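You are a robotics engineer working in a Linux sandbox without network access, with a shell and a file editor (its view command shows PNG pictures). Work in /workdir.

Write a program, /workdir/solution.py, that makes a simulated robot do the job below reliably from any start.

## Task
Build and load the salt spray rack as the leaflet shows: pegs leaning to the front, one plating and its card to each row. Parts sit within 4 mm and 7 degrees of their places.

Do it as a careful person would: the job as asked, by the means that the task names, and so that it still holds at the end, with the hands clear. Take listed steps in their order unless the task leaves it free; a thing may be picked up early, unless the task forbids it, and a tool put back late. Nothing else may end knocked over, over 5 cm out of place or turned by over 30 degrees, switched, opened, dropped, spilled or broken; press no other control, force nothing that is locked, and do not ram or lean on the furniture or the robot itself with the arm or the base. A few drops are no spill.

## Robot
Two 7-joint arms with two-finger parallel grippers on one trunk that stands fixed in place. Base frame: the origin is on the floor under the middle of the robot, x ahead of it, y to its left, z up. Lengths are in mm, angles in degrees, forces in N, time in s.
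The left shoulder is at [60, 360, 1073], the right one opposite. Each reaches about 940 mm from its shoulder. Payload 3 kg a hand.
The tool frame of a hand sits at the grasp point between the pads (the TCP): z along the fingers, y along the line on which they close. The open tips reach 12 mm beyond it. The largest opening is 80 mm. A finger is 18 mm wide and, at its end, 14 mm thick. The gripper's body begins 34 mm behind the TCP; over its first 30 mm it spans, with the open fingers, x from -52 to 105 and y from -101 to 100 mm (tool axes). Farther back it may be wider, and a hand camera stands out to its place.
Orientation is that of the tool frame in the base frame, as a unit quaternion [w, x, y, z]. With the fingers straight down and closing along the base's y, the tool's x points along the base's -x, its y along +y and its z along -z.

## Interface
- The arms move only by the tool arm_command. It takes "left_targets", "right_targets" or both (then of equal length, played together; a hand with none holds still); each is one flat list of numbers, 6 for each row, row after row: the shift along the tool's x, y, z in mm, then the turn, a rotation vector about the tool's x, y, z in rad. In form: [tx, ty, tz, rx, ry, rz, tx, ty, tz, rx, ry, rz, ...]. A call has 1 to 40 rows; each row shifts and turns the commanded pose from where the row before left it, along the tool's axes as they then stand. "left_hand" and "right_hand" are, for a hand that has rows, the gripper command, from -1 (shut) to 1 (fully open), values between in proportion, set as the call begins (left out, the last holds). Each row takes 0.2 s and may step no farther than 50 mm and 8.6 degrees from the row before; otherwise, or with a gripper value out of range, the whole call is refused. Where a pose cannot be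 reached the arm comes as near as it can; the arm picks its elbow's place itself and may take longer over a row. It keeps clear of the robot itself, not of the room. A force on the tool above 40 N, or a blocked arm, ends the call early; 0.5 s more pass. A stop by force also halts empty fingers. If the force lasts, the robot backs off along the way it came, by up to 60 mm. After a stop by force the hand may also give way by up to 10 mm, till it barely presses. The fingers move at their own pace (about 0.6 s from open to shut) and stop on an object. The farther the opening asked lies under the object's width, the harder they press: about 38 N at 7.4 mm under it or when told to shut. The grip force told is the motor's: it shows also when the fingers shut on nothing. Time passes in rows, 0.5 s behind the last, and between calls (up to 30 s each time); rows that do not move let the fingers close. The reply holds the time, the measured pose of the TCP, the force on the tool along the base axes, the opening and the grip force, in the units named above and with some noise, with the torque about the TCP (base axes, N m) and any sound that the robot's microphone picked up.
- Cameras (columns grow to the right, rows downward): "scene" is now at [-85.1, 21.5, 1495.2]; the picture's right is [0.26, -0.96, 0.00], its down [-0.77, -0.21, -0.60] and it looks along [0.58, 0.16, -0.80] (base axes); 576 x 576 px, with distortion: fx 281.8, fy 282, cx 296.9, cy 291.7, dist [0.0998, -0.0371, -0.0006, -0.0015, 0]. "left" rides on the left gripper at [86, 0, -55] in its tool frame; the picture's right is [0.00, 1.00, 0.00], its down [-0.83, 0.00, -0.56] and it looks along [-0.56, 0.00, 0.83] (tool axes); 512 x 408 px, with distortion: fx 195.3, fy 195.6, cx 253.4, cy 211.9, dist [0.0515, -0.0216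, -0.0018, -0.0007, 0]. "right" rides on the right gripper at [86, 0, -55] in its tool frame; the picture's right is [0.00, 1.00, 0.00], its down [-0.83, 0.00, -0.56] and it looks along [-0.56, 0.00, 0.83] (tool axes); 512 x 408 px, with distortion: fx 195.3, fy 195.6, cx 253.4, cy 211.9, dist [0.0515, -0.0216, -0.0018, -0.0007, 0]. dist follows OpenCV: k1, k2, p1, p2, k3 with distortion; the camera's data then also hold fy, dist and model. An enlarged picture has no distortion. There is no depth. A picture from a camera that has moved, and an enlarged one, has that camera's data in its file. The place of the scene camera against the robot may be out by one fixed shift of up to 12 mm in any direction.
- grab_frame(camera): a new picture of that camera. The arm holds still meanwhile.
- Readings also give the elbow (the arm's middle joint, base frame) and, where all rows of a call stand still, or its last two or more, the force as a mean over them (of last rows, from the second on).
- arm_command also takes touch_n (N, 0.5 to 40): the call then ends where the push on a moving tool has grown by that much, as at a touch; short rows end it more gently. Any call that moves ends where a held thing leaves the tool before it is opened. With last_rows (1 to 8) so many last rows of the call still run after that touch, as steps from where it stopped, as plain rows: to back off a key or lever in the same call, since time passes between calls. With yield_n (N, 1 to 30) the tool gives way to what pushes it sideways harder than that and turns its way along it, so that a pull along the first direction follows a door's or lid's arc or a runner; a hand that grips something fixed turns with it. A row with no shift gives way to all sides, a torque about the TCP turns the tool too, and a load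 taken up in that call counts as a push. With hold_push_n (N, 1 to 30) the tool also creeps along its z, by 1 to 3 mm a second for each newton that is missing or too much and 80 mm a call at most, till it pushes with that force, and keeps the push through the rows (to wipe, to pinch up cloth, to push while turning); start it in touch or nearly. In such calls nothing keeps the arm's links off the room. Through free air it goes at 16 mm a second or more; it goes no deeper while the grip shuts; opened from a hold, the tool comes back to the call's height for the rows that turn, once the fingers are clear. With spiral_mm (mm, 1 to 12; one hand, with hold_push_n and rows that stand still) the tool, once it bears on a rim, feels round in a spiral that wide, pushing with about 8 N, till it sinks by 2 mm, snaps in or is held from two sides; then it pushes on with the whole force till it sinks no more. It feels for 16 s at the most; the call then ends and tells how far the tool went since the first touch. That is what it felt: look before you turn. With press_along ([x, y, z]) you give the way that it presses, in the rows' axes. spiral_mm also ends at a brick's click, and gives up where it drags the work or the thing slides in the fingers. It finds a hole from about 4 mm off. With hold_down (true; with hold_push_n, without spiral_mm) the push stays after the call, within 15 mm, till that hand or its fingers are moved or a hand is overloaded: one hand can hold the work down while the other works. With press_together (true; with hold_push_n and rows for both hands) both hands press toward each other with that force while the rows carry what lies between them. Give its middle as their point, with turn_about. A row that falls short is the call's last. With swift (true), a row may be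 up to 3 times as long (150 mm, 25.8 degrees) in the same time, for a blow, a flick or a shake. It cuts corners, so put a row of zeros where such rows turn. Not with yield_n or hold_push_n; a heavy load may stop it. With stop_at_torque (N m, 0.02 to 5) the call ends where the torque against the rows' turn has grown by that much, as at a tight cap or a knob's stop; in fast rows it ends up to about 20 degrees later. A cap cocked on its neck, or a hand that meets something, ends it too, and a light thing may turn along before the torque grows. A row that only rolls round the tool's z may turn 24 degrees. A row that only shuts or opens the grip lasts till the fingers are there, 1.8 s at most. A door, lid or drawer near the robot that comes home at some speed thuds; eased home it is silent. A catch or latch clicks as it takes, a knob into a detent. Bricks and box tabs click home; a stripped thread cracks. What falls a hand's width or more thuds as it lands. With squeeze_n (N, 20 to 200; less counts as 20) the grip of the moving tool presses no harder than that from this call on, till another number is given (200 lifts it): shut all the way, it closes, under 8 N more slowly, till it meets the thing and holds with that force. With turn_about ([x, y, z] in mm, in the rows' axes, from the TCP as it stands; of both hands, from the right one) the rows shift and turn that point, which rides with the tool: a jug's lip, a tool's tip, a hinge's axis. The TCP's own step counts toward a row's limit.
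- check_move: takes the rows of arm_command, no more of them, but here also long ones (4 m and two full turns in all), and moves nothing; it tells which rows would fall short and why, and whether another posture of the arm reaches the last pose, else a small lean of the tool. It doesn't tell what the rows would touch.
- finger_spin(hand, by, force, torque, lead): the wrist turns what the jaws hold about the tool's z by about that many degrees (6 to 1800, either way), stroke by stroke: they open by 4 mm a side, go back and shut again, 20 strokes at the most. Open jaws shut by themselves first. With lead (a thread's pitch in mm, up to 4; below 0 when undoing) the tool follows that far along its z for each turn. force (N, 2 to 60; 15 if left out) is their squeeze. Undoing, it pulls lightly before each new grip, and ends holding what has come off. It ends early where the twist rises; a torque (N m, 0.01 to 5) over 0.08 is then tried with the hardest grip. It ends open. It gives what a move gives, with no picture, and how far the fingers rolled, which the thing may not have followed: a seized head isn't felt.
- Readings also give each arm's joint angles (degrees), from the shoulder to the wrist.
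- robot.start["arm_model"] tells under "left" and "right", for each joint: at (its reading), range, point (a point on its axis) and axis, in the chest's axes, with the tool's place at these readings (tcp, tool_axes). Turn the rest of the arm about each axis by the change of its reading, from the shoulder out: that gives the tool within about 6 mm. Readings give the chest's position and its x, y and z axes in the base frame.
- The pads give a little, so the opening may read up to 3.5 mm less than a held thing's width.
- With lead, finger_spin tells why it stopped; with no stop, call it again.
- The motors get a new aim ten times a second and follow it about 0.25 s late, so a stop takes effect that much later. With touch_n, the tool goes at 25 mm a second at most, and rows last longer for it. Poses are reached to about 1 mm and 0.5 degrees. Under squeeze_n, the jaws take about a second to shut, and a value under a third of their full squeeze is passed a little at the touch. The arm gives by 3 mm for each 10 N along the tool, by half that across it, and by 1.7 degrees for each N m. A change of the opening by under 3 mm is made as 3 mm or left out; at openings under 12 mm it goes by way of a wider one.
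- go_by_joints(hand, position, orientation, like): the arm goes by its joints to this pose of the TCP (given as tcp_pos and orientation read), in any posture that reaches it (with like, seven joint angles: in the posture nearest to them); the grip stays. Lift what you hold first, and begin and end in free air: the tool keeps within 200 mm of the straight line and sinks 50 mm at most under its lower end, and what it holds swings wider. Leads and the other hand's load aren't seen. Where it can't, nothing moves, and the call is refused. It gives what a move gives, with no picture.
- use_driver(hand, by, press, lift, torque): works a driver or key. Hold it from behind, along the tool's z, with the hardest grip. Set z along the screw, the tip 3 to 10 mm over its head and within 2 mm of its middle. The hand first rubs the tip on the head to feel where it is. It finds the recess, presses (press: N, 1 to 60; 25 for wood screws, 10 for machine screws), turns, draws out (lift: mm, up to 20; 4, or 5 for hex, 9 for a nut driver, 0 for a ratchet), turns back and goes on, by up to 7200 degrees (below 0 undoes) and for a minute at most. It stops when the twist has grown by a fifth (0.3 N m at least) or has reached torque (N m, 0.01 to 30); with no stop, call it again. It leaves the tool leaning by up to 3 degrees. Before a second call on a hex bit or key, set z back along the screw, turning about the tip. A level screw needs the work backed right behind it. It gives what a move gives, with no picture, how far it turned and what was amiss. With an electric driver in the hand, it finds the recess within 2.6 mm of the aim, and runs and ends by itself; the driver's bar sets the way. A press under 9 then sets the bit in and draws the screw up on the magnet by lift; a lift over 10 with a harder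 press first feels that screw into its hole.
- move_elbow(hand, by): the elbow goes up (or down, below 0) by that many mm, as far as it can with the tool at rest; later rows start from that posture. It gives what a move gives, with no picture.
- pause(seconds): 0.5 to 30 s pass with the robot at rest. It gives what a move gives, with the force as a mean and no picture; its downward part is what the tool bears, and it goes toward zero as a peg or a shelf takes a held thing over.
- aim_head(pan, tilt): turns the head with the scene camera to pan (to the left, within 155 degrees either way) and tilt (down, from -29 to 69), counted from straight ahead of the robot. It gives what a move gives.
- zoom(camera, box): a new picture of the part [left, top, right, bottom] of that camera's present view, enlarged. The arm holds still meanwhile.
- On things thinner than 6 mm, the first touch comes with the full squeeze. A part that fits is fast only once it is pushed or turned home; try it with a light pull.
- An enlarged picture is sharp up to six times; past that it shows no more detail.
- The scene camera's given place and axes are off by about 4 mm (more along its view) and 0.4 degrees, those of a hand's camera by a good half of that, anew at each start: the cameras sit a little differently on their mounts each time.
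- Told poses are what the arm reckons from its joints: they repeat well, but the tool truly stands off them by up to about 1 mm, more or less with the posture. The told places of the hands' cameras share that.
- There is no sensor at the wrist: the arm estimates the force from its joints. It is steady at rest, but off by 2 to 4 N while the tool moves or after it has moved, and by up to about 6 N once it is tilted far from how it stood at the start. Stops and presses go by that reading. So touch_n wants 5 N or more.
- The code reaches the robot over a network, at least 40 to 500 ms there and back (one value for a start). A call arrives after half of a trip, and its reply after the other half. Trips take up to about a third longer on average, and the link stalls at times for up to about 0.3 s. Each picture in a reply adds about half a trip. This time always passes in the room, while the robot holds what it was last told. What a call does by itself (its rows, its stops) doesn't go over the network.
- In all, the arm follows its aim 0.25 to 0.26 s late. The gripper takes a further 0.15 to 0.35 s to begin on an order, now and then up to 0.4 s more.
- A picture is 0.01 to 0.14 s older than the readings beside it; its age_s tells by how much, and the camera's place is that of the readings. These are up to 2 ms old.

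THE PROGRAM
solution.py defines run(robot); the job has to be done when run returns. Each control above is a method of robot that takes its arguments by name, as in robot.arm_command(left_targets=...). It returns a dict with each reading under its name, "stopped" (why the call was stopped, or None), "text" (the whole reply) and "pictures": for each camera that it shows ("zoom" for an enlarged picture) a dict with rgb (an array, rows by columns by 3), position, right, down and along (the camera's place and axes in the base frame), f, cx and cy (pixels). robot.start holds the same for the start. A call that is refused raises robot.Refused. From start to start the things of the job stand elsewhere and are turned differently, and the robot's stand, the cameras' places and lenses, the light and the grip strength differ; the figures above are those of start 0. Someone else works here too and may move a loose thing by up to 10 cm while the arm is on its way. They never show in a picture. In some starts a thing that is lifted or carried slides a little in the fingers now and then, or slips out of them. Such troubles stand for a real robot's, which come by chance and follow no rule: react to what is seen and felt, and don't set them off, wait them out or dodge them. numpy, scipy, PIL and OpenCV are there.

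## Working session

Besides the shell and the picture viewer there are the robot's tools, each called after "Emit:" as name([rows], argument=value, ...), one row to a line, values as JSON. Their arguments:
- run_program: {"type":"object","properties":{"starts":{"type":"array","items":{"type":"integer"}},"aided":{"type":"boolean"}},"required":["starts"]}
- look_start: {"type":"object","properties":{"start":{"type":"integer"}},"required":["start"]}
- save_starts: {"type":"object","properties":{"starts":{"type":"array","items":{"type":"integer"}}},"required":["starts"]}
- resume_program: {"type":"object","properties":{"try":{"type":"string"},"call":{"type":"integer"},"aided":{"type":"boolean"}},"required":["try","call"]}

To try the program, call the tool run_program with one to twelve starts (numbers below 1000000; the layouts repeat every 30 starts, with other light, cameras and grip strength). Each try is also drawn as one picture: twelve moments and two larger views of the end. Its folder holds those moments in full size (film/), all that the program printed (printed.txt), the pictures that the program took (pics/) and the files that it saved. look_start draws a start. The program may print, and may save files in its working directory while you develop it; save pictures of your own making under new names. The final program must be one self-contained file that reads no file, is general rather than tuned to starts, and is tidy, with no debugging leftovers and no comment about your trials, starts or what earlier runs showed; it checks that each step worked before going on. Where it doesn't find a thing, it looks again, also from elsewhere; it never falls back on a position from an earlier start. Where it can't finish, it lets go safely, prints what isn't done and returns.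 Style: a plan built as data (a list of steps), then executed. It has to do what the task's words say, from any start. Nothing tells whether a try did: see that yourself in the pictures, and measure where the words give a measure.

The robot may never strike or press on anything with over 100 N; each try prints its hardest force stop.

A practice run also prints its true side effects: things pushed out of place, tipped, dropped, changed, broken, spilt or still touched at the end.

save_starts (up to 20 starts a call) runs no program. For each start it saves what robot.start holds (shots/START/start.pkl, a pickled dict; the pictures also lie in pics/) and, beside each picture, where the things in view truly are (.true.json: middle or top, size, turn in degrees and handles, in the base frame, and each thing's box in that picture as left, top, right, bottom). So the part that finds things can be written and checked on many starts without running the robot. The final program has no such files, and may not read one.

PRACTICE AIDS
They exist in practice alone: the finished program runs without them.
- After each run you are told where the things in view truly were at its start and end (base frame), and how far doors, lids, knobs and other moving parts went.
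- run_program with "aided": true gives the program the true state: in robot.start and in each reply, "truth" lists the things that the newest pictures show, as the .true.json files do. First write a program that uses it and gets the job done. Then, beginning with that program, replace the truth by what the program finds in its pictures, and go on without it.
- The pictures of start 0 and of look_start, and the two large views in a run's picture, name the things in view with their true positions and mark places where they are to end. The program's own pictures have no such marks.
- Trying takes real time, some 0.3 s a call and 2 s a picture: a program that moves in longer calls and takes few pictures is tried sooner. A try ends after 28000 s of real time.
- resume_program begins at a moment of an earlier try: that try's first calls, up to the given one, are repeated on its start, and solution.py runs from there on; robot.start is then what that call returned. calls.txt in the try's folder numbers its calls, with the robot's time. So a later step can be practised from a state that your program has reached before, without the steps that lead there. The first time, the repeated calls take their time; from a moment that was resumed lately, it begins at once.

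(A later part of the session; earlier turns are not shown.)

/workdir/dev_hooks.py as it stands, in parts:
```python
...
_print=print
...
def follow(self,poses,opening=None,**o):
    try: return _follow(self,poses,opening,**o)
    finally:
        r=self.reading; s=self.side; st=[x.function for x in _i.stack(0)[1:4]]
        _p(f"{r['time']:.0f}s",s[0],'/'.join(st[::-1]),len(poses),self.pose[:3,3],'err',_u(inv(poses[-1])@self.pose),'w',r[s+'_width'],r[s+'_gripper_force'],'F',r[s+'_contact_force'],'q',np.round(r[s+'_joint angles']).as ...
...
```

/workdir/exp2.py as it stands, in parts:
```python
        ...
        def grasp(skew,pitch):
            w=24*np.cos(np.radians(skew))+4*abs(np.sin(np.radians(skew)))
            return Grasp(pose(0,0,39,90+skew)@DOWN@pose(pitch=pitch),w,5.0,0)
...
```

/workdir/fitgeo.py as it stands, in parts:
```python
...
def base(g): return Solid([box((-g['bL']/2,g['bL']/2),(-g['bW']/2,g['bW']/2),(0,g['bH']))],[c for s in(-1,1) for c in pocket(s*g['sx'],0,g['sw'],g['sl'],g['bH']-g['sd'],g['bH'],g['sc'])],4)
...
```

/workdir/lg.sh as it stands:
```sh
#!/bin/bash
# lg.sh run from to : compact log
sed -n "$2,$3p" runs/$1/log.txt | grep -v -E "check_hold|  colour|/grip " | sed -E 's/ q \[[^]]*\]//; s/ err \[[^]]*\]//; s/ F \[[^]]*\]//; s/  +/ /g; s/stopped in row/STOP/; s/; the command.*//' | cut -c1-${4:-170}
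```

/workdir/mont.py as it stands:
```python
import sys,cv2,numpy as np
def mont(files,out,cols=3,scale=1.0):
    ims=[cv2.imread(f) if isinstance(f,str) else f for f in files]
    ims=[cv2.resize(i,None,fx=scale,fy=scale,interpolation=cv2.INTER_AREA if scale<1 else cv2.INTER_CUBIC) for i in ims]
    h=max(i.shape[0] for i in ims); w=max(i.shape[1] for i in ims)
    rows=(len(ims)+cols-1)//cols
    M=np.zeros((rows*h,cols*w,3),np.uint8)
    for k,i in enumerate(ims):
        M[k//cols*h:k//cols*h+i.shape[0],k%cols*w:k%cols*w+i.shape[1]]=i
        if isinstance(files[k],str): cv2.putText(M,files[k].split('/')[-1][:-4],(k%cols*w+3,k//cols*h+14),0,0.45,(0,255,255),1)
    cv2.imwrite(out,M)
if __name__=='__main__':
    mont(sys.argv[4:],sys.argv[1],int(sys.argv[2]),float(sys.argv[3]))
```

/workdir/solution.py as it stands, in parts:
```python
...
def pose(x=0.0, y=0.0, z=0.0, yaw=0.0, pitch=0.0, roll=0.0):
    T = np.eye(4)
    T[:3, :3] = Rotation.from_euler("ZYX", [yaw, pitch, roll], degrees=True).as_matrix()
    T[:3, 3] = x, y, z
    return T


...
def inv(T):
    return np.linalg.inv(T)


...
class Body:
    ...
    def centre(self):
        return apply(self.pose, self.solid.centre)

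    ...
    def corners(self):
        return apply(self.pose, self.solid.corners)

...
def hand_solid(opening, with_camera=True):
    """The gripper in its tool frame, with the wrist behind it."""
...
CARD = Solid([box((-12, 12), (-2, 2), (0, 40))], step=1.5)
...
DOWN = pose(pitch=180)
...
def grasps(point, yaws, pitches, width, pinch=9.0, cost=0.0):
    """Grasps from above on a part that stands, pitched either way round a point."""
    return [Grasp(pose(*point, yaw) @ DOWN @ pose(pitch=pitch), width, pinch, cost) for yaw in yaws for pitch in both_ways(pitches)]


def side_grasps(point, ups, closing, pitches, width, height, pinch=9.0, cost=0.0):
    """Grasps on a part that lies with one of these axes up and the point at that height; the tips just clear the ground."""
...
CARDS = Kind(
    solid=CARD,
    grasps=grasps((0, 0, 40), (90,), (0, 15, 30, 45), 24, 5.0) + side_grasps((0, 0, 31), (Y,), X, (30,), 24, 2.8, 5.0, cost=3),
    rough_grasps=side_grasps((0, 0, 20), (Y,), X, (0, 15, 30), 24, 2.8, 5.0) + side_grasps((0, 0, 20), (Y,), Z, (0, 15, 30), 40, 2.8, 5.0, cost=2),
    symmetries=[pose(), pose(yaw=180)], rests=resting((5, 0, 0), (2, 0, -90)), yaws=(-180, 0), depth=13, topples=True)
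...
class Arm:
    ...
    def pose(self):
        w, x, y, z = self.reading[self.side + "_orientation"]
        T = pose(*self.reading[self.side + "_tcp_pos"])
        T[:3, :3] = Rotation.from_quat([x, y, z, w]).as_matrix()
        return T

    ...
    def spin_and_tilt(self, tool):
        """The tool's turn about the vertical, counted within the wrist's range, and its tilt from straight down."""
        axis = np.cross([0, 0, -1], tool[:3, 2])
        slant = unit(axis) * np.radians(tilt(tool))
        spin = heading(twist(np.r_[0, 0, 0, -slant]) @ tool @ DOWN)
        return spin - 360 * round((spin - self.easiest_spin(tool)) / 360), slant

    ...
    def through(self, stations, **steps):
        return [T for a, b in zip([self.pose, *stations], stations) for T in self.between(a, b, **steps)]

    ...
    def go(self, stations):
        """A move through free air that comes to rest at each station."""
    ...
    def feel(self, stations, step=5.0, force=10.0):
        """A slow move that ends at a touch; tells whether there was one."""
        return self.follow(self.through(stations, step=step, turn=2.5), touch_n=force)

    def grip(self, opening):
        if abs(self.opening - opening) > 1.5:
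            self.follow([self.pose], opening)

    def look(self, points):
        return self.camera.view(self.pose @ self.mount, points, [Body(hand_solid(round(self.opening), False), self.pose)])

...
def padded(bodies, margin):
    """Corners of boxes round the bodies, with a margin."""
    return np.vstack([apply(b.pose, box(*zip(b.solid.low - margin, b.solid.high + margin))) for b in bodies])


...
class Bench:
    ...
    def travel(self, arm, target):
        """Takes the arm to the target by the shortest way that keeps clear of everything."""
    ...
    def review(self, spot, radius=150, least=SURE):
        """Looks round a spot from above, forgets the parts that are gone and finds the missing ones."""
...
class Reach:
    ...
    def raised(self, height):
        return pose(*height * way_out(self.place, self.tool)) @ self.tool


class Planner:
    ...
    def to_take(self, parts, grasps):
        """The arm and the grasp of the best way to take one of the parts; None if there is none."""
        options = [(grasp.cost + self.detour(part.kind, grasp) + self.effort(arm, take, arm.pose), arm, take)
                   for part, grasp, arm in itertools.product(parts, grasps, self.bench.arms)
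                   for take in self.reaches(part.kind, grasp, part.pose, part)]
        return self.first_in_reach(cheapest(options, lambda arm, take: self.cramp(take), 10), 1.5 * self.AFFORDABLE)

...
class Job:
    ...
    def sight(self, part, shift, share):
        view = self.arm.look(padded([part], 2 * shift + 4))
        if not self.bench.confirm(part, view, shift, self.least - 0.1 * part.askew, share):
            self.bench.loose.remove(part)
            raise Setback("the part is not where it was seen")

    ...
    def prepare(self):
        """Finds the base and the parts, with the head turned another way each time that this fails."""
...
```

```bash
cd /workdir && cat > exp4.py <<'EOF'

def run(robot):
    j=Job(robot); b=j.bench; j.prepare()
    card=[p for p in b.loose if p.colour=='blue'][0]
    j.take(*j.planner.to_take([card],CARDS.grasps[:1])); a=j.arm
    tray=b.fixtures['tray']; base=b.rack['base']
    spot=np.r_[(np.array(base.centre[:2])+[0,-0]),772]
    sp=a.spin_and_tilt(a.pose)[0]
    T=pose(*spot[:2],772+42,sp)@DOWN@pose(pitch=-45)
    b.travel(a,pose(z=30)@T); a.feel([T]); a.part=None; a.grip(40); a.go([pose(z=60)@a.pose])
    b.review(spot,70,0.5)
    for pitch,zc,back in ((0,20,.3),(0,20,1.2),(30,31,.3),(30,31,1.2),(15,31,.6),(45,31,.3),(0,31,2.0)):
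        card=[p for p in b.loose if p.colour=='blue'][0]
        gs=side_grasps((0,0,zc),(Y,),X,(pitch,),24,2.0+1.0,5.0)
        gs=[g for g in gs if pitch==0 or g.pose[2,3]>zc]
        a,take=j.planner.to_take([card],gs); card.pose=take.place
        b.travel(a,take.raised(65)); a.grip(31); j.arm=a; j.sight(card,3,0.25)
        t=card.pose@take.grasp.pose; lowest=Body(hand_solid(31),t).corners[:,2].min()
        t=pose(z=772-lowest)@t
        a.feel([pose(z=6)@t]); a.feel([pose(z=-4)@t],step=1.5,force=6); z0=a.pose[2,3]-t[2,3]; f=a.reading[a.side+'_contact_force']
        a.go([pose(z=back)@a.pose]); z1=a.pose[2,3]-t[2,3]
        a.grip(19); w0=a.opening; down=a.pose
        a.follow(a.through([pose(z=30)@down])+[pose(z=30)@down]*3); w1=a.opening
        v=a.look(padded([Body(CARD,a.pose@inv(t)@card.pose)],15)); cv2.imwrite(f'p{pitch}_{zc}_{int(back*10)}.png',v.rgb[...,::-1])
        a.go([pose(z=30)@a.pose@pose(pitch=20),pose(z=30)@down]); w2=a.opening
        _print(pitch,zc,back,'card z %.1f touch %.1f'%(card.centre[2],z0),f,'at %.1f'%z1,w0,w1,w2)
        a.feel([pose(z=1)@down]); a.grip(31); a.go([pose(z=50)@a.pose]); b.review(card.centre,60,0.5)
EOF
cat src/*.py dev_hooks.py exp4.py > solution.py
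```

```text
(no output)
```

Emit:
run_program(starts=[18,12], aided=true)

```text
start 18: the program crashed; ended at 107 s after 59 calls; force stops 0; side effects: none; picture: runs/023_start18/film.png
truly, at the start (base frame, mm): grey rack base middle [551.0, 182.0, 761.0], turned -85.0 degrees; stepped rack end middle [400.0, 236.0, 790.0], turned 4.0 degrees; stepped rack end middle [401.0, 65.0, 790.0], turned -10.0 degrees; peg bar middle [532.0, 370.0, 768.0], turned 1.0 degrees; silver test nut middle [484.0, -82.0, 768.0], turned -90.0 degrees; silver test nut middle [434.0, -82.0, 768.0], turned -90.0 degrees; silver test nut middle [434.0, -178.0, 768.0], turned -90.0 degrees; silver test nut middle [534.0, -82.0, 768.0], turned -90.0 degrees; blue lot card middle [668.0, -216.0, 775.0], turned -88.0 degrees; peg bar middle [513.0, 424.0, 768.0], turned -3.0 degrees; gold test nut middle [534.0, -178.0, 768.0], turned -90.0 degrees; gold test nut middle [484.0, -178.0, 768.0], turned -90.0 degrees; gold test nut middle [584.0, -130.0, 768.0], turned -90.0 degrees; gold test nut middle [534.0, -130.0, 768.0], turned -90.0 degrees; red lot card middle [664.0, -116.0, 775.0], turned -88.0 degrees; peg bar middle [501.0, 521.0, 768.0], turned 2.0 degrees
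truly, at the end (base frame, mm): grey rack base middle [551.0, 182.0, 761.0], turned -85.0 degrees; stepped rack end middle [400.0, 236.0, 790.0], turned 4.0 degrees; stepped rack end middle [401.0, 65.0, 790.0], turned -10.0 degrees; peg bar middle [532.0, 370.0, 768.0], turned 1.0 degrees; silver test nut middle [484.0, -82.0, 768.0], turned -90.0 degrees; silver test nut middle [434.0, -82.0, 768.0], turned -90.0 degrees; silver test nut middle [434.0, -178.0, 768.0], turned -90.0 degrees; silver test nut middle [534.0, -82.0, 768.0], turned -90.0 degrees; blue lot card middle [552.0, 181.0, 792.0], turned -88.0 degrees; peg bar middle [513.0, 424.0, 768.0], turned -3.0 degrees; gold test nut middle [534.0, -178.0, 768.0], turned -90.0 degrees; gold test nut middle [484.0, -178.0, 768.0], turned -90.0 degrees; gold test nut middle [584.0, -130.0, 768.0], turned -90.0 degrees; gold test nut middle [534.0, -130.0, 768.0], turned -90.0 degrees; red lot card middle [664.0, -117.0, 775.0], turned -88.0 degrees; peg bar middle [501.0, 521.0, 768.0], turned 2.0 degrees
Traceback (most recent call last):
  File "solution.py", line 1746, in run
    a,take=j.planner.to_take([card],gs); card.pose=take.place
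    ^^^^^^
TypeError: cannot unpack non-iterable NoneType object

start 12: the program crashed; ended at 85 s after 50 calls; force stops 0; side effects: none; picture: runs/023_start12/film.png
truly, at the start (base frame, mm): grey rack base middle [497.0, 272.0, 761.0], turned -95.0 degrees; stepped rack end middle [350.0, 391.0, 790.0], turned -3.0 degrees; stepped rack end middle [347.0, 210.0, 790.0], turned 2.0 degrees; peg bar middle [483.0, 515.0, 768.0], turned 0.0 degrees; silver test nut middle [423.0, 54.0, 768.0], turned -95.0 degrees; silver test nut middle [373.0, 59.0, 768.0], turned -95.0 degrees; silver test nut middle [365.0, -37.0, 768.0], turned -95.0 degrees; silver test nut middle [473.0, 50.0, 768.0], turned -95.0 degrees; blue lot card middle [633.0, -94.0, 775.0], turned -91.0 degrees; peg bar middle [438.0, 576.0, 768.0], turned -2.0 degrees; gold test nut middle [464.0, -46.0, 768.0], turned -95.0 degrees; gold test nut middle [414.0, -41.0, 768.0], turned -95.0 degrees; gold test nut middle [518.0, -2.0, 768.0], turned -95.0 degrees; gold test nut middle [468.0, 2.0, 768.0], turned -95.0 degrees; red lot card middle [634.0, 6.0, 775.0], turned -91.0 degrees; peg bar middle [472.0, 649.0, 768.0], turned -13.0 degrees
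truly, at the end (base frame, mm): grey rack base middle [497.0, 272.0, 761.0], turned -95.0 degrees; stepped rack end middle [350.0, 391.0, 790.0], turned -3.0 degrees; stepped rack end middle [347.0, 210.0, 790.0], turned 2.0 degrees; peg bar middle [483.0, 515.0, 768.0], turned 0.0 degrees; silver test nut middle [423.0, 54.0, 768.0], turned -95.0 degrees; silver test nut middle [373.0, 59.0, 768.0], turned -95.0 degrees; silver test nut middle [365.0, -37.0, 768.0], turned -95.0 degrees; silver test nut middle [473.0, 50.0, 768.0], turned -95.0 degrees; blue lot card middle [633.0, -94.0, 775.0], turned -91.0 degrees; peg bar middle [438.0, 576.0, 768.0], turned -2.0 degrees; gold test nut middle [464.0, -46.0, 768.0], turned -95.0 degrees; gold test nut middle [414.0, -41.0, 768.0], turned -95.0 degrees; gold test nut middle [518.0, -2.0, 768.0], turned -95.0 degrees; gold test nut middle [468.0, 2.0, 768.0], turned -95.0 degrees; red lot card middle [634.0, 6.0, 775.0], turned -91.0 degrees; peg bar middle [472.0, 649.0, 768.0], turned -13.0 degrees
Traceback (most recent call last):
  File "solution.py", line 1735, in run
    j.take(*j.planner.to_take([card],CARDS.grasps[:1])); a=j.arm
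    ~~~~~~^^^^^^^^^^^^^^^^^^^^^^^^^^^^^^^^^^^^^^^^^^^^^
TypeError: <run_path>.Job.take() argument after * must be an iterable, not NoneType
```

```bash
cd /workdir && sed -i 's/CARDS.grasps\[:1\]/CARDS.grasps[3:4]/' exp4.py && cat src/*.py dev_hooks.py exp4.py > solution.py
```

```text
(no output)
```

Emit:
run_program(starts=[18], aided=true)

```text
start 18: the program crashed; ended at 188 s after 117 calls; force stops 0; side effects: none; picture: runs/024_start18/film.png
truly, at the start (base frame, mm): grey rack base middle [551.0, 182.0, 761.0], turned -85.0 degrees; stepped rack end middle [400.0, 236.0, 790.0], turned 4.0 degrees; stepped rack end middle [401.0, 65.0, 790.0], turned -10.0 degrees; peg bar middle [532.0, 370.0, 768.0], turned 1.0 degrees; silver test nut middle [484.0, -82.0, 768.0], turned -90.0 degrees; silver test nut middle [434.0, -82.0, 768.0], turned -90.0 degrees; silver test nut middle [434.0, -178.0, 768.0], turned -90.0 degrees; silver test nut middle [534.0, -82.0, 768.0], turned -90.0 degrees; blue lot card middle [668.0, -216.0, 775.0], turned -88.0 degrees; peg bar middle [513.0, 424.0, 768.0], turned -3.0 degrees; gold test nut middle [534.0, -178.0, 768.0], turned -90.0 degrees; gold test nut middle [484.0, -178.0, 768.0], turned -90.0 degrees; gold test nut middle [584.0, -130.0, 768.0], turned -90.0 degrees; gold test nut middle [534.0, -130.0, 768.0], turned -90.0 degrees; red lot card middle [664.0, -116.0, 775.0], turned -88.0 degrees; peg bar middle [501.0, 521.0, 768.0], turned 2.0 degrees
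truly, at the end (base frame, mm): grey rack base middle [551.0, 182.0, 761.0], turned -85.0 degrees; stepped rack end middle [400.0, 236.0, 790.0], turned 4.0 degrees; stepped rack end middle [401.0, 65.0, 790.0], turned -10.0 degrees; peg bar middle [532.0, 370.0, 768.0], turned 1.0 degrees; silver test nut middle [484.0, -82.0, 768.0], turned -90.0 degrees; silver test nut middle [434.0, -82.0, 768.0], turned -90.0 degrees; silver test nut middle [434.0, -178.0, 768.0], turned -90.0 degrees; silver test nut middle [534.0, -82.0, 768.0], turned -90.0 degrees; blue lot card middle [561.0, 184.0, 774.0], turned -89.0 degrees; peg bar middle [513.0, 424.0, 768.0], turned -3.0 degrees; gold test nut middle [534.0, -178.0, 768.0], turned -90.0 degrees; gold test nut middle [484.0, -178.0, 768.0], turned -90.0 degrees; gold test nut middle [584.0, -130.0, 768.0], turned -90.0 degrees; gold test nut middle [534.0, -130.0, 768.0], turned -90.0 degrees; red lot card middle [664.0, -116.0, 775.0], turned -88.0 degrees; peg bar middle [501.0, 521.0, 768.0], turned 2.0 degrees
[ WARN:0@102.509] global loadsave.cpp:1063 imwrite_ Unsupported depth image for selected encoder is fallbacked to CV_8U.
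0 20 0.3 card z 774.4 touch 0.6 [0.2, 0.4, 0.6] at 0.6 23.0 23.0 23.0
0 20 1.2 card z 774.1 touch 0.0 [-0.4, -1.1, -0.9] at 1.2 23.1 23.1 23.1
30 31 0.3 card z 774.5 touch -0.1 [-0.4, -1.2, -0.7] at -0.1 23.0 23.0 23.0
Traceback (most recent call last):
  File "solution.py", line 1746, in run
    a,take=j.planner.to_take([card],gs); card.pose=take.place
    ^^^^^^
TypeError: cannot unpack non-iterable NoneType object
```

```bash
cd /workdir && n=$(grep -n "does not go home" runs/022_start3/log.txt | cut -d: -f1); sed -n "$((n-24)),$((n+22))p" runs/022_start3/log.txt | sed -E 's/ q \[[^]]*\]//; s/  +/ /g' | cut -c1-190; echo; n=$(grep -n "does not go home" runs/022_start4/log.txt | cut -d: -f1); sed -n "$((n-22)),$((n+16))p" runs/022_start4/log.txt | sed -E 's/ q \[[^]]*\]//; s/  +/ /g' | cut -c1-190
```

```text
 colour blue 1.00
521s r take/seize/grip 1 [ 723.3 -298.5 795.4] err [ 0. -0. -0.1 0. -0. -0. ] w 23.4 19.6 F [1.8, 0.7, 0.7] 
522s r take/lift/go 4 [ 688.3 -298.2 830.9] err [-0.1 0.2 -0.5 0. -0. -0. ] w 23.4 19.1 F [1.3, 2.3, 0.2] 
526s r insert/travel/go 13 [494.1 30.3 900.4] err [-0.2 0.1 -0.5 -0.1 0.1 -0.3] w 23.4 18.4 F [0.9, 1.2, -0.8] 
 fit#274 check_hold card [-0. 0. -0. -0. -0. 0.] sup 0.44 f 733
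 fit#275 check_hold card [-0. 0. -0.6 -0. -0.8 0. ] sup 0.61 f 733
 fit#276 check_hold card [ 2.6 0.1 -2.3 -0.1 3.5 0. ] sup 0.69 f 733
 fit#277 check_hold card [-2.6 -0.4 0.9 -3. 7.5 -2.1] sup 0.93 f 733
 fit#278 aim bar [ 0.2 0.1 0.1 0.1 -0. -0.2] sup 0.89 f 309
528s r see_through/insert/feel 8 [491.2 30.8 869.7] err [ 0.3 -0.1 0.8 -0.2 -0.2 0. ] w 23.4 18.5 F [1.7, 1.3, -0.1] 
 fit#279 check_hold card [-0. -0. -0. -0. -0. 0.] sup 0.69 f 704
 fit#280 check_hold card [-0. -0. -2. 0. 0.3 -0. ] sup 0.81 f 704
 fit#281 check_hold card [-1.3 0. -0.1 -0. 8. -0. ] sup 0.63 f 704
 fit#282 check_hold card [-1.5 -0.1 0.1 -0.7 8.3 -1.9] sup 0.65 f 704
 fit#283 aim bar [-0.2 0.1 0. 0. -0. 0.1] sup 0.90 f 184
531s r see_through/insert/feel 11 [492.1 31.1 861.6] err [ -2.6 -0.6 -14.9 0.2 -0.2 0.3] w 23.4 19.2 F [0.4, 1.7, 2.5] stopped in row 9 (right hand): the force on the tool changed by as much
532s r see_through/insert/feel 2 [490.9 30.9 868. ] err [ 0.7 -0.1 0.4 0.2 0.3 -0.1] w 23.4 18.3 F [0.9, 1.2, 1.5] 
 fit#284 check_hold card [-0. -0. 0. 0. -0. 0.] sup 0.59 f 686
 fit#285 check_hold card [-0. -0. 1.9 -0. -0.3 0. ] sup 0.89 f 686
 fit#286 check_hold card [ 2. 0. -1.3 0. 10.9 -0. ] sup 0.56 f 686
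 fit#287 check_hold card [ 0.3 -0.5 0.8 -0.6 10.8 -1.5] sup 0.60 f 686
 fit#288 aim bar [ 0.1 -0.1 0.6 0.1 0. -0.1] sup 0.93 f 184
535s r see_through/insert/feel 9 [492.1 30.9 860.9] err [ -2.2 -0.6 -11.7 -0.5 -0.4 0.2] w 23.8 18.8 F [1.0, 0.6, 4.0] stopped in row 9 (right hand): the force on the tool changed by as much
536s r see_through/insert/feel 3 [490.8 30.9 870.5] err [ 0.7 -0. 0.4 0.2 0.5 -0. ] w 23.8 19.0 F [0.5, -0.1, 0.1] 
>>> blue card: the part does not go home
538s r see_through/recover/feel 3 [491.9 30.7 910.5] err [-1.1 -0.1 0.1 -0. 0. 0. ] w 23.8 19.0 F [0.4, 0.3, -0.3] 
542s r overlook/travel/go 15 [ 547.2 -30.6 1037.1] err [ 0.1 1.2 0. -0.1 0. -0. ] w 23.8 19.1 F [1.9, 2.2, -1.1] 
 fit#289 find_rack base [-0.5 -0.3 0.5 0. 0.1 0.3] sup 0.80 f 340
546s r insert/travel/go 15 [491.7 31.8 900.2] err [-0. 0.7 0.1 -0. -0.1 -0.3] w 23.8 18.5 F [1.9, 0.1, -0.4] 
 fit#290 check_hold card [-0.1 0. -0.1 -0. -0. 0. ] sup 0.69 f 703
 fit#291 check_hold card [-0. -0. -2.4 0. -0.8 -0. ] sup 0.78 f 703
 fit#292 check_hold card [ 1.3 -0.1 -3. 0.1 -5. 0. ] sup 0.98 f 703
 fit#293 check_hold card [ 1.3 0.1 -2.9 0.5 -5. 2.2] sup 0.97 f 703
 fit#294 aim bar [-0.2 -0. 0.3 0.1 0. -0.2] sup 0.87 f 293
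549s r see_through/insert/feel 8 [493.2 30. 867.6] err [-0.4 -0.8 0.2 0. -0.2 0.1] w 23.8 18.4 F [0.6, 1.1, 1.7] 
 fit#295 check_hold card [ 0. -0. 0. 0. -0. 0.] sup 0.84 f 691
 fit#296 check_hold card [ 0. -0. 0. 0. -0. 0.] sup 0.85 f 691
 fit#297 check_hold card [-1.2 -0.1 1.2 0.1 14.8 -0. ] sup 0.69 f 691
 fit#298 check_hold card [ 0.1 -0.2 1.7 -0.3 11.3 -1.4] sup 0.73 f 691
 fit#299 aim bar [ 0.1 -0.4 0.3 0. -0. 0. ] sup 0.87 f 184
551s r see_through/insert/feel 10 [492.6 30.9 858.6] err [ -0.2 -0.3 -12.9 -0. 0. 0. ] w 23.4 18.5 F [1.5, 0.5, -0.7] stopped in row 8 (right hand): the force on the tool changed by as much 
552s r see_through/insert/feel 2 [492.6 30.1 868. ] err [ 0.2 -0.5 -0.3 -0. -0.1 0.1] w 23.4 19.0 F [1.0, 1.4, -0.1] 
 fit#300 check_hold card [ 0. -0.1 0.1 0.1 0. 0. ] sup 0.84 f 691
 fit#301 check_hold card [ 0. -0. 2.4 0. -0.4 0. ] sup 0.95 f 691
 fit#302 check_hold card [ 0.3 0. 1.8 -0. 10.3 -0. ] sup 0.79 f 691
 fit#303 check_hold card [-2.1 -0.1 1.8 -0.4 15.1 -1.9] sup 0.68 f 691
 fit#304 aim bar [ 0. 0.1 0.3 0.1 -0. -0. ] sup 0.89 f 184

660s r take/lift/go 4 [ 689. -107.5 830.3] err [ 0. 0. 0.1 -0.1 0. 0. ] w 23.4 20.1 F [-1.2, -0.8, -2.7] 
663s r insert/travel/go 12 [595.5 132.6 941.7] err [-0.3 -0.4 -1.3 -0.3 -0. 0.1] w 23.4 20.1 F [-1.9, -2.0, -0.2] 
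 fit#244 check_hold card [-0. -0. -0.1 0. 0. 0. ] sup 0.66 f 754
 fit#245 check_hold card [ 0. -0. -0.1 0. 1.7 0. ] sup 0.87 f 754
 fit#246 check_hold card [-0.9 -0. 2.8 0. 2.2 0. ] sup 0.61 f 754
 fit#247 check_hold card [ 6.8 0.8 -2.6 -1.5 12. 3.9] sup 0.80 f 754
 fit#248 aim bar [ 0.1 -1.5 0.4 0.1 0.1 -0.1] sup 0.90 f 325
666s r see_through/insert/feel 7 [595.6 131.6 910.8] err [-0.3 0.2 -0.1 -0.2 0.1 0. ] w 23.4 20.1 F [-0.2, -1.0, -1.2] 
 fit#249 check_hold card [-0. -0. -0. 0. 0. 0.] sup 0.82 f 745
 fit#250 check_hold card [-0. -0. -0. 0. 0.1 0. ] sup 0.82 f 745
 fit#251 check_hold card [ 1.6 0. 1. -0. 8.6 -0. ] sup 0.64 f 745
 fit#252 check_hold card [-3.2 0.2 3.9 1.6 13.1 1.9] sup 0.82 f 745
 fit#253 aim bar [ 0.2 0.3 0.1 0. 0.1 -0. ] sup 0.88 f 197
670s r see_through/insert/feel 10 [594.8 131.4 891.5] err [ 0.6 -0.3 -3.1 0.2 0.1 0. ] w 23.4 20.3 F [-3.8, -2.0, 5.6] 
672s r see_through/insert/feel 4 [595.5 131.5 906.7] err [ 0.1 -0.3 3.7 0.2 -0.1 0. ] w 23.4 20.5 F [-2.5, -1.5, -2.6] 
 fit#254 check_hold card [ 0. -0. 0. 0. 0.1 0. ] sup 0.82 f 745
 fit#255 check_hold card [-0. -0. 0. 0. 0.3 0. ] sup 0.82 f 745
 fit#256 check_hold card [-3.6 0. 2.6 -0. 11.3 0. ] sup 0.76 f 745
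 fit#257 check_hold card [ 0.7 0. 2. 0.1 -2.8 2.5] sup 0.90 f 745
 fit#258 aim bar [-0.4 -0.6 -0.3 -0. 0. 0.1] sup 0.82 f 184
675s r see_through/insert/feel 9 [595.2 131.3 891.1] err [-0.2 0.1 -3.1 -0.2 -0.1 -0.3] w 23.4 20.1 F [-1.5, -1.4, 3.9] 
677s r see_through/insert/feel 4 [594.9 131.2 907.8] err [ 0.3 -0. 2.2 -0. -0.1 -0.3] w 23.4 20.6 F [-1.3, -1.7, -2.2] 
>>> green card: the part does not go home
679s r see_through/recover/feel 3 [595.3 131.2 948.3] err [-0.4 -0. -0.5 -0. 0. 0. ] w 23.4 20.4 F [-0.9, 0.3, -1.9] 
682s r overlook/travel/go 7 [ 456.5 122.9 1054.4] err [-0.2 0.6 0.4 -0.1 0.2 0.3] w 23.4 20.1 F [-0.9, -2.7, -2.3] 
 fit#259 find_rack base [ 1.2 -0.6 -0.1 0. -0. 0. ] sup 0.70 f 267
685s r insert/travel/go 7 [594.9 131.2 940.2] err [-0.3 1.2 0.1 -0.1 -0.3 -0.1] w 23.4 19.8 F [-0.3, 0.4, -2.0] 
 fit#260 check_hold card [-0. -0. -0.1 0. 0. -0. ] sup 0.53 f 745
 fit#261 check_hold card [ 0. -0. 1.9 0. -0.4 -0. ] sup 0.85 f 745
 fit#262 check_hold card [-2.2 -0. 3. -0. 7.5 0. ] sup 0.87 f 745
 fit#263 check_hold card [-1.4 0. 0.5 0.2 3.7 0.2] sup 0.83 f 745
 fit#264 aim bar [-0.1 1.5 0.2 0.1 0. -0.2] sup 0.89 f 313
688s r see_through/insert/feel 6 [594.9 130.5 913.1] err [-0.3 -0.9 -0.7 0.1 0.1 0.1] w 23.4 20.0 F [0.4, -0.1, -0.7] 
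 fit#265 check_hold card [-0. -0. -0. 0. -0.1 -0. ] sup 0.82 f 764
 fit#266 check_hold card [ 0. -0. 0. 0. -0.2 -0. ] sup 0.83 f 764
 fit#267 check_hold card [-2.5 0. 1.1 -0. 7.6 -0. ] sup 0.95 f 764
 fit#268 check_hold card [-2.6 -0. 1.2 -0.1 7.7 -0.2] sup 0.95 f 764
 fit#269 aim bar [ 0.4 -0.1 0.4 0. 0. -0.1] sup 0.87 f 208
692s r see_through/insert/feel 10 [595.1 131.9 891.3] err [-0.2 0.6 -0.7 0.1 -0.2 0. ] w 23.4 20.0 F [1.0, 0.0, 1.3] 
```

```bash
cd /workdir && python3 mont.py /tmp/m.png 3 1.0 runs/022_start3/f{274,277,280,292,295,301}.jpg runs/022_start4/f{245,260,267}.jpg; n=$(grep -n "does not go home" runs/022_start3/log.txt | cut -d: -f1); sed -n "$((n-33)),$((n-23))p" runs/022_start3/log.txt | sed -E 's/ q \[[^]]*\]//; s/  +/ /g' | cut -c1-190
```

```text
503s r park/new/unwind 6 [ 468.7 27.7 1109.7] err [ 1.1 0. -0.7 0. 0. -0. ] w 29.4 0.1 F [1.0, -0.2, -2.6] 
511s r unwind [ 330.3 -699.8 1130.4] elbow [24.0, -74.0, 1227.1] [30.2, -331.0, 1397.1] 
 to_seat right [ 727.5 -297.1 795.3 -170.2 0. 180. ] tilt 0 w 24.0 cramp 1.9 -> [494.4 30.2 849. 177.6 0. 180. ] tilt 0 w 24.0 cramp 5.2 7.9s
516s r seize/travel/go 17 [ 726.9 -296.5 859.3] err [ 0.5 0.7 1. 0.3 -0.3 -0.2] w 29.4 0.1 F [2.3, 1.3, 0.0] 
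516s r take/seize/grip 1 [ 726.8 -296.8 859.4] err [ 0.1 -0.3 -0.1 -0.1 -0. 0. ] w 29.4 0.0 F [2.2, 1.2, 0.1] 
 fit#272 sight card [-3.8 -0.8 -0.1 -0. -0. 3.8] sup 1.00 f 980
 colour blue 0.99
520s r take/seize/feel 14 [ 723.3 -298.5 795.3] err [ 0.6 -0.5 -0.2 0.1 0.3 0.1] w 29.4 0.2 F [1.4, 0.5, 0.7] 
 fit#273 sight card [-0. 0. 0.3 -0. 0. -0.1] sup 0.93 f 820
 colour blue 1.00
521s r take/seize/grip 1 [ 723.3 -298.5 795.4] err [ 0. -0. -0.1 0. -0. -0. ] w 23.4 19.6 F [1.8, 0.7, 0.7] 
```

View /tmp/m.png

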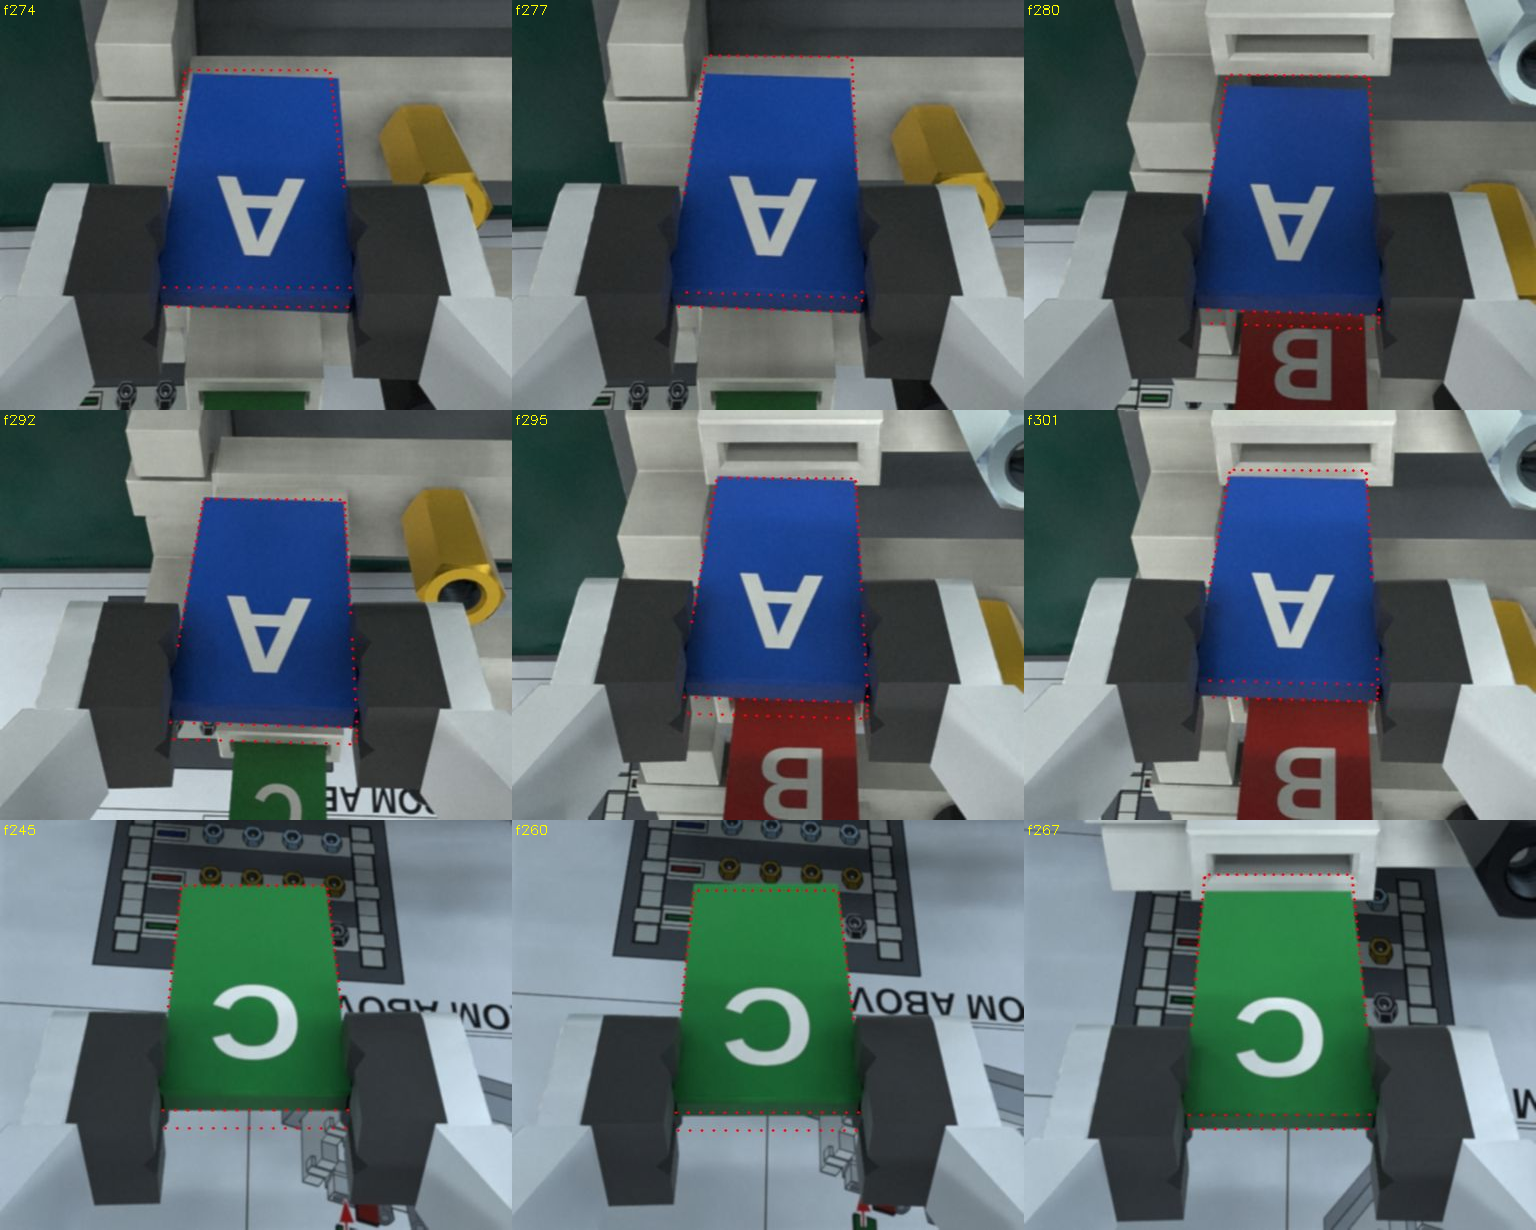

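```bash
cd /workdir && ./lg.sh 022_start25 753 835 175; grep -n "detect \(stand\|leaflet\)" runs/022_start25/log.txt | cut -c1-120; ls runs/022_start3/pics | sed -n 1,6p; ls runs/022_start3/pics | wc -l
```

```text
 stand_shift [ -53.4 -206.4 0. 18. 0. -0. ] 1.5s
 costs [2.4 3.3 3.9 4.6 4.8]
 to_take left [ 576.4 -197.6 794.9 147.3 15. 180. ] tilt 15 w 24.0 cramp 0.2 1.4s
781s l seize/travel/go 11 [ 576.7 -198.2 860.6] w 29.6 0.1 
 fit#286 sight card [-1.2 -0.7 0.9 -0. 0. 0.6] sup 1.00 f 980
785s l free_card/seize/feel 14 [ 574.5 -198.5 796. ] w 29.6 0.1 
 fit#287 sight card [-0.3 -0.1 0.1 0. 0. 0. ] sup 0.97 f 793
789s l fetch/free_card/feel 10 [ 554.9 -217.4 795.5] w 23.5 12.0 
792s l fetch/free_card/go 3 [ 554.3 -217.2 861.1] w 30.7 0.0 
 fit#288 free_card stand [ 0.9 -1.4 0.1 -0. -0. -3.8] sup 0.74 f 351
 costs [ 82.6 85.2 88.6 91.6 106.8]
 to_seat None 0.2s
 costs [71.3 72.8 74.5 76. 95.9]
 to_take None 0.2s
>>> red card: no grasp has room and reach
799s l park/travel/go 26 [ 330.8 699.7 1130.7] w 30.7 0.1 
803s r overlook/travel/go 19 [ 554.8 -235.1 994.1] w 80.0 0.0 
 fit#289 review card [-1.6 -0.4 -0.1 -0. 0. -5.7] sup 0.84 f 375
 fit#290 review card [-0.2 -0.1 -0. -0. 0. 2.9] sup 0.79 f 375
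 stand_shift [ 80. 115.8 -0. -14.4 0. 0. ] 1.8s
 costs [1.6 1.9 2.9 3.2 4. ]
 to_take right [ 554.6 -217.8 795.9 -14.7 0. 180. ] tilt 0 w 24.0 cramp 0.0 1.3s
809s r seize/travel/go 12 [ 555. -218.7 861. ] w 80.0 0.1 
 fit#291 sight card [-0.2 0.1 -0.7 -0. 0. 0.4] sup 0.96 f 980
814s r free_card/seize/feel 15 [ 554.3 -217.6 795.8] w 31.3 0.2 
 fit#292 sight card [ 0.3 0.1 -0.3 0. 0. 0.1] sup 0.97 f 844
817s r fetch/free_card/feel 7 [ 562.7 -233. 795.6] w 23.5 12.2 
820s r fetch/free_card/go 3 [ 562.6 -233.1 860.6] w 30.7 0.1 
 fit#293 free_card stand [-3.1 0.4 0.2 0.1 0.2 6.9] sup 0.73 f 382
 costs [119.5 120.6 124.5 127.3 146. ]
 to_seat None 0.2s
 costs [109.5 113.4 136.8 144.2 161.1]
 to_take None 0.2s
>>> red card: no grasp has room and reach
824s r overlook/travel/go 10 [ 563.5 -382.7 929.9] w 30.7 0.0 
 fit#294 review card [ 1.5 -0.1 0.1 -0. -0. 1. ] sup 0.88 f 326
 fit#295 review card [ 2.6 0. 0.1 0. -0. -5.6] sup 0.95 f 326
 stand_shift [33.2 64.6 0. -6.9 0. 0. ] 1.8s
 costs [1.5 1.9 2. 2.3 3. ]
 to_take right [ 564.3 -231.7 795. -27.3 0.1 180. ] tilt 0 w 24.0 cramp 0.0 1.7s
830s r seize/travel/go 10 [ 563.5 -231. 859. ] w 80.0 0.0 
 fit#296 sight card [-0.9 -1. -0. 0. 0. -1.3] sup 0.99 f 980
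835s r free_card/seize/feel 14 [ 564.5 -232.6 794.9] w 31.3 0.1 
 fit#297 sight card [ 0.1 0.3 0.3 -0. -0. -0.2] sup 0.88 f 836
838s r fetch/free_card/feel 4 [ 564.7 -234.6 795. ] w 23.5 12.0 
841s r fetch/free_card/go 3 [ 564.3 -233.7 860.2] w 30.7 0.1 
 fit#298 free_card stand [ 0.5 1.2 -0.3 -0. 0.1 1.2] sup 0.70 f 405
 costs [ 43.3 44.5 49.8 52.5 162.1]
 to_seat right [ 615.9 -145.8 794.8 149.5 -0. 180. ] tilt 0 w 24.0 cramp 31.1 -> [ 451.6 54.9 869. -173.5 0. -180. ] tilt 0 w 24.0 cramp 5.2 0.7s
848s r seize/travel/go 32 [ 617. -146.6 860.6] w 30.7 0.1 
 fit#299 sight card [ 1. -3.6 0.8 0. 0. -0.5] sup 1.00 f 980
852s r take/seize/feel 15 [ 616.7 -149.5 796.2] w 30.7 0.0 
 fit#300 sight card [-0.5 0.2 -0.2 0. -0. 0. ] sup 0.87 f 842
855s r take/lift/go 4 [ 581.9 -149. 830.2] w 23.5 11.9 
859s r insert/travel/go 14 [452.9 55. 921.3] w 23.5 12.4 
 fit#305 aim bar [ 0.3 -2. -0.1 0.1 0. 0.1] sup 0.91 f 320
862s r see_through/insert/feel 8 [451.9 52.8 890. ] w 23.5 12.2 
5:  detect leaflet paper 1 ['0.94[563.5 162.  751.6 -89.2   0.1  -0.3]'] 0.4s
19:  detect leaflet paper 1 ['0.94[573.3 167.6 751.6 -89.2   0.   -0.3]'] 0.4s
21:  detect stand wood 4 ['0.80[ 603.5 -155.2  750.  -122.1    0.     0.1]'] 0.3s
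000_left.json
000_left.png
000_right.json
000_right.png
000_scene.json
000_scene.png
362
```

```bash
cd /workdir && cat off3.py; cat w6.py | head -40
```

```text
# offline planner check on modelled layouts
import sys,time,pickle
__name__='x'
exec(open('w6.py').read())
exec(''.join(open(f).read() for f in sorted(glob.glob('src/[456]*.py'))))
class Fake:
    Refused=KeyError
    def __init__(s,n): s.start=pickle.load(open(f'shots/{n}/start.pkl','rb'))
Arm.can_reach=lambda s,st:True
Bench.call_on=lambda s,a:None
for s in map(int,sys.argv[1:]):
    base,leaf,wall,red,blue,stand=world(s); j=Job(Fake(s)); b=j.bench
    b.fixtures=dict(leaflet=leaf,wall=wall,stand=stand); b.rack['base']=Body(BASE,base); b.area=W[s]['area']; b.bare=np.ones([len(a) for a in b.grid()],bool); b.bare[[0,-1]]=False; b.bare[:,[0,-1]]=False; b.bare[:,b.grid()[1]>base[1,3]+400]=False
    nuts=[T for n,T in W[s]['things'] if 'nut' in n]; gold=[T for n,T in W[s]['things'] if 'gold' in n]; sil=[T for n,T in W[s]['things'] if 'silver' in n]
    c=np.mean([T[:3,3] for T in nuts],0); yaw=heading(nuts[0])+90; T=pose(*c[:2],750,yaw)@pose(18.75,0); b.fixtures['tray']=Body(TRAY,T,'white')
    for n,P in W[s]['things']:
        if 'end' in n: b.loose.append(Part(END,P@pose(yaw=0),'white',ENDS))
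        if 'bar' in n: b.loose.append(Part(BAR,P,'white',BARS))
        if 'nut' in n: b.loose.append(Part(NUT,P,n.split()[0],NUTS))
    for x,y in ((75,50),(75,-50),(-25,0),(-75,0)): b.loose.append(Part(NUT,T@pose(x,y,3,30),'black',NUTS))
    for col,x in (('red',-50),('green',0),('blue',50)): b.loose.append(Part(CARD,stand.pose@pose(x,0,5),col,CARDS))
    out=[]; t0=time.time(); _c=cheapest; last=[0]
    def cheapest(o,e,c):
        r=_c(o,e,c)
        if c>1: last[0]=r[0][0]
        return r
    for step in PLAN:
        if step.kind is not CARDS:
            b.loose.remove([p for p in b.loose if p.kind is step.kind and p.colour==step.colour][0]); b.rack[step.name]=Part(step.kind.solid,j.goal(step),step.colour,step.kind); continue
        parts=[p for p in b.loose if p.kind is step.kind and p.colour==step.colour]; note=''
        if step.kind is CARDS:
            group=[stand]+[p for p in b.loose if p.kind is CARDS]; j.stand_home=stand.pose if j.stand_home is None else j.stand_home
            m=j.planner.stand_shift(parts[0],group,j.stand_home)
            if m is not None:
                for g in group: g.pose=m@g.pose
                note='S%.0f,%.0f,%.0f'%(*(stand.pose-j.stand_home)[:2,3],heading(stand.pose)-heading(j.stand_home))
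        ch=j.planner.to_seat(parts,j.goal(step))
        if ch:
            a,tk,put=ch; b.loose.remove(tk.part); out.append(f'{a.side[0]}{last[0]:.0f}({tk.cramp:.0f},{put.cramp:.0f})'+('L' if tk.grasp.width>32 else '')+(f't{tilt(tk.tool):.0f}' if tilt(tk.tool)>20 else '')+note)
        else: b.loose.remove(parts[0]); out.append(f'X{last[0]:.0f}'+note)
        b.rack[step.name]=Part(step.kind.solid,j.goal(step),step.colour,step.kind)
    cheapest=_c
    print(s,*out,'%.0fs'%(time.time()-t0),flush=True)
exec(open('vt.py').read())
W=pickle.load(open('worlds.pkl','rb'))
def world(s):
    w=W[s]; L=w['leaflet']; base=[T for n,T in w['things'] if 'base' in n][0]
    foot=572+51.7*round((w['area'][0][0]-254)/50.3)
    y=L[1,3] if s not in (2,12,20) else base[1,3]-10
    leaf=Body(LEAFLET,pose(foot,y,750,-90)); wall=Body(Solid([box((0,300),(-1500,1500),(0,2000))],step=500),pose(foot+128))
    red=[T for n,T in w['things'] if 'red' in n][0]; blue=[T for n,T in w['things'] if 'blue' in n][0]
    mid=(red+blue)/2; stand=Body(STAND,pose(*mid[:2,3],750,heading(red)))
    return base,leaf,wall,red,blue,stand
if __name__=='__main__':
  top=Body(Solid([box((100,1500),(-1500,1500),(-60,0))],step=500),pose(z=750))
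  for s in range(30):
    base,leaf,wall,red,blue,stand=world(s)
    def room(tool,w,obs): 
        h=Body(hand_solid(round(w+7)),tool); return min(h.clearance(o,30) for o in obs)
    bar=base@PLAN[4].seat
    rb=max(room(bar@g.pose,24,[leaf]) for g in BARS.grasps)
    out=[]
    for skews,w in (((0,),24),((10,-10),24),((20,-20),24),((30,-30),23),((40,-40),21),((90,),4)):
        best=max((room(red@pose(0,0,39,yaw+sk)@DOWN@pose(pitch=p),w,[leaf,wall])-abs(p)*1e-3,p) for sk in skews for yaw in (90,-90) for p in (0,15,-15,30,-30,45,-45,60,-60) if top.clearance(Body(hand_solid(31),red@pose(0,0,39,yaw+sk)@DOWN@pose(pitch=p)),30)>15)
        out.append('%4.0f/%-3d'%best)
    print('%2d'%s,'bar %3.0f'%rb,' red rel',(red[:2,3]-leaf.pose[:2,3]+[0,212]).round(),'%4.0f'%(heading(red)+90),*out)
```

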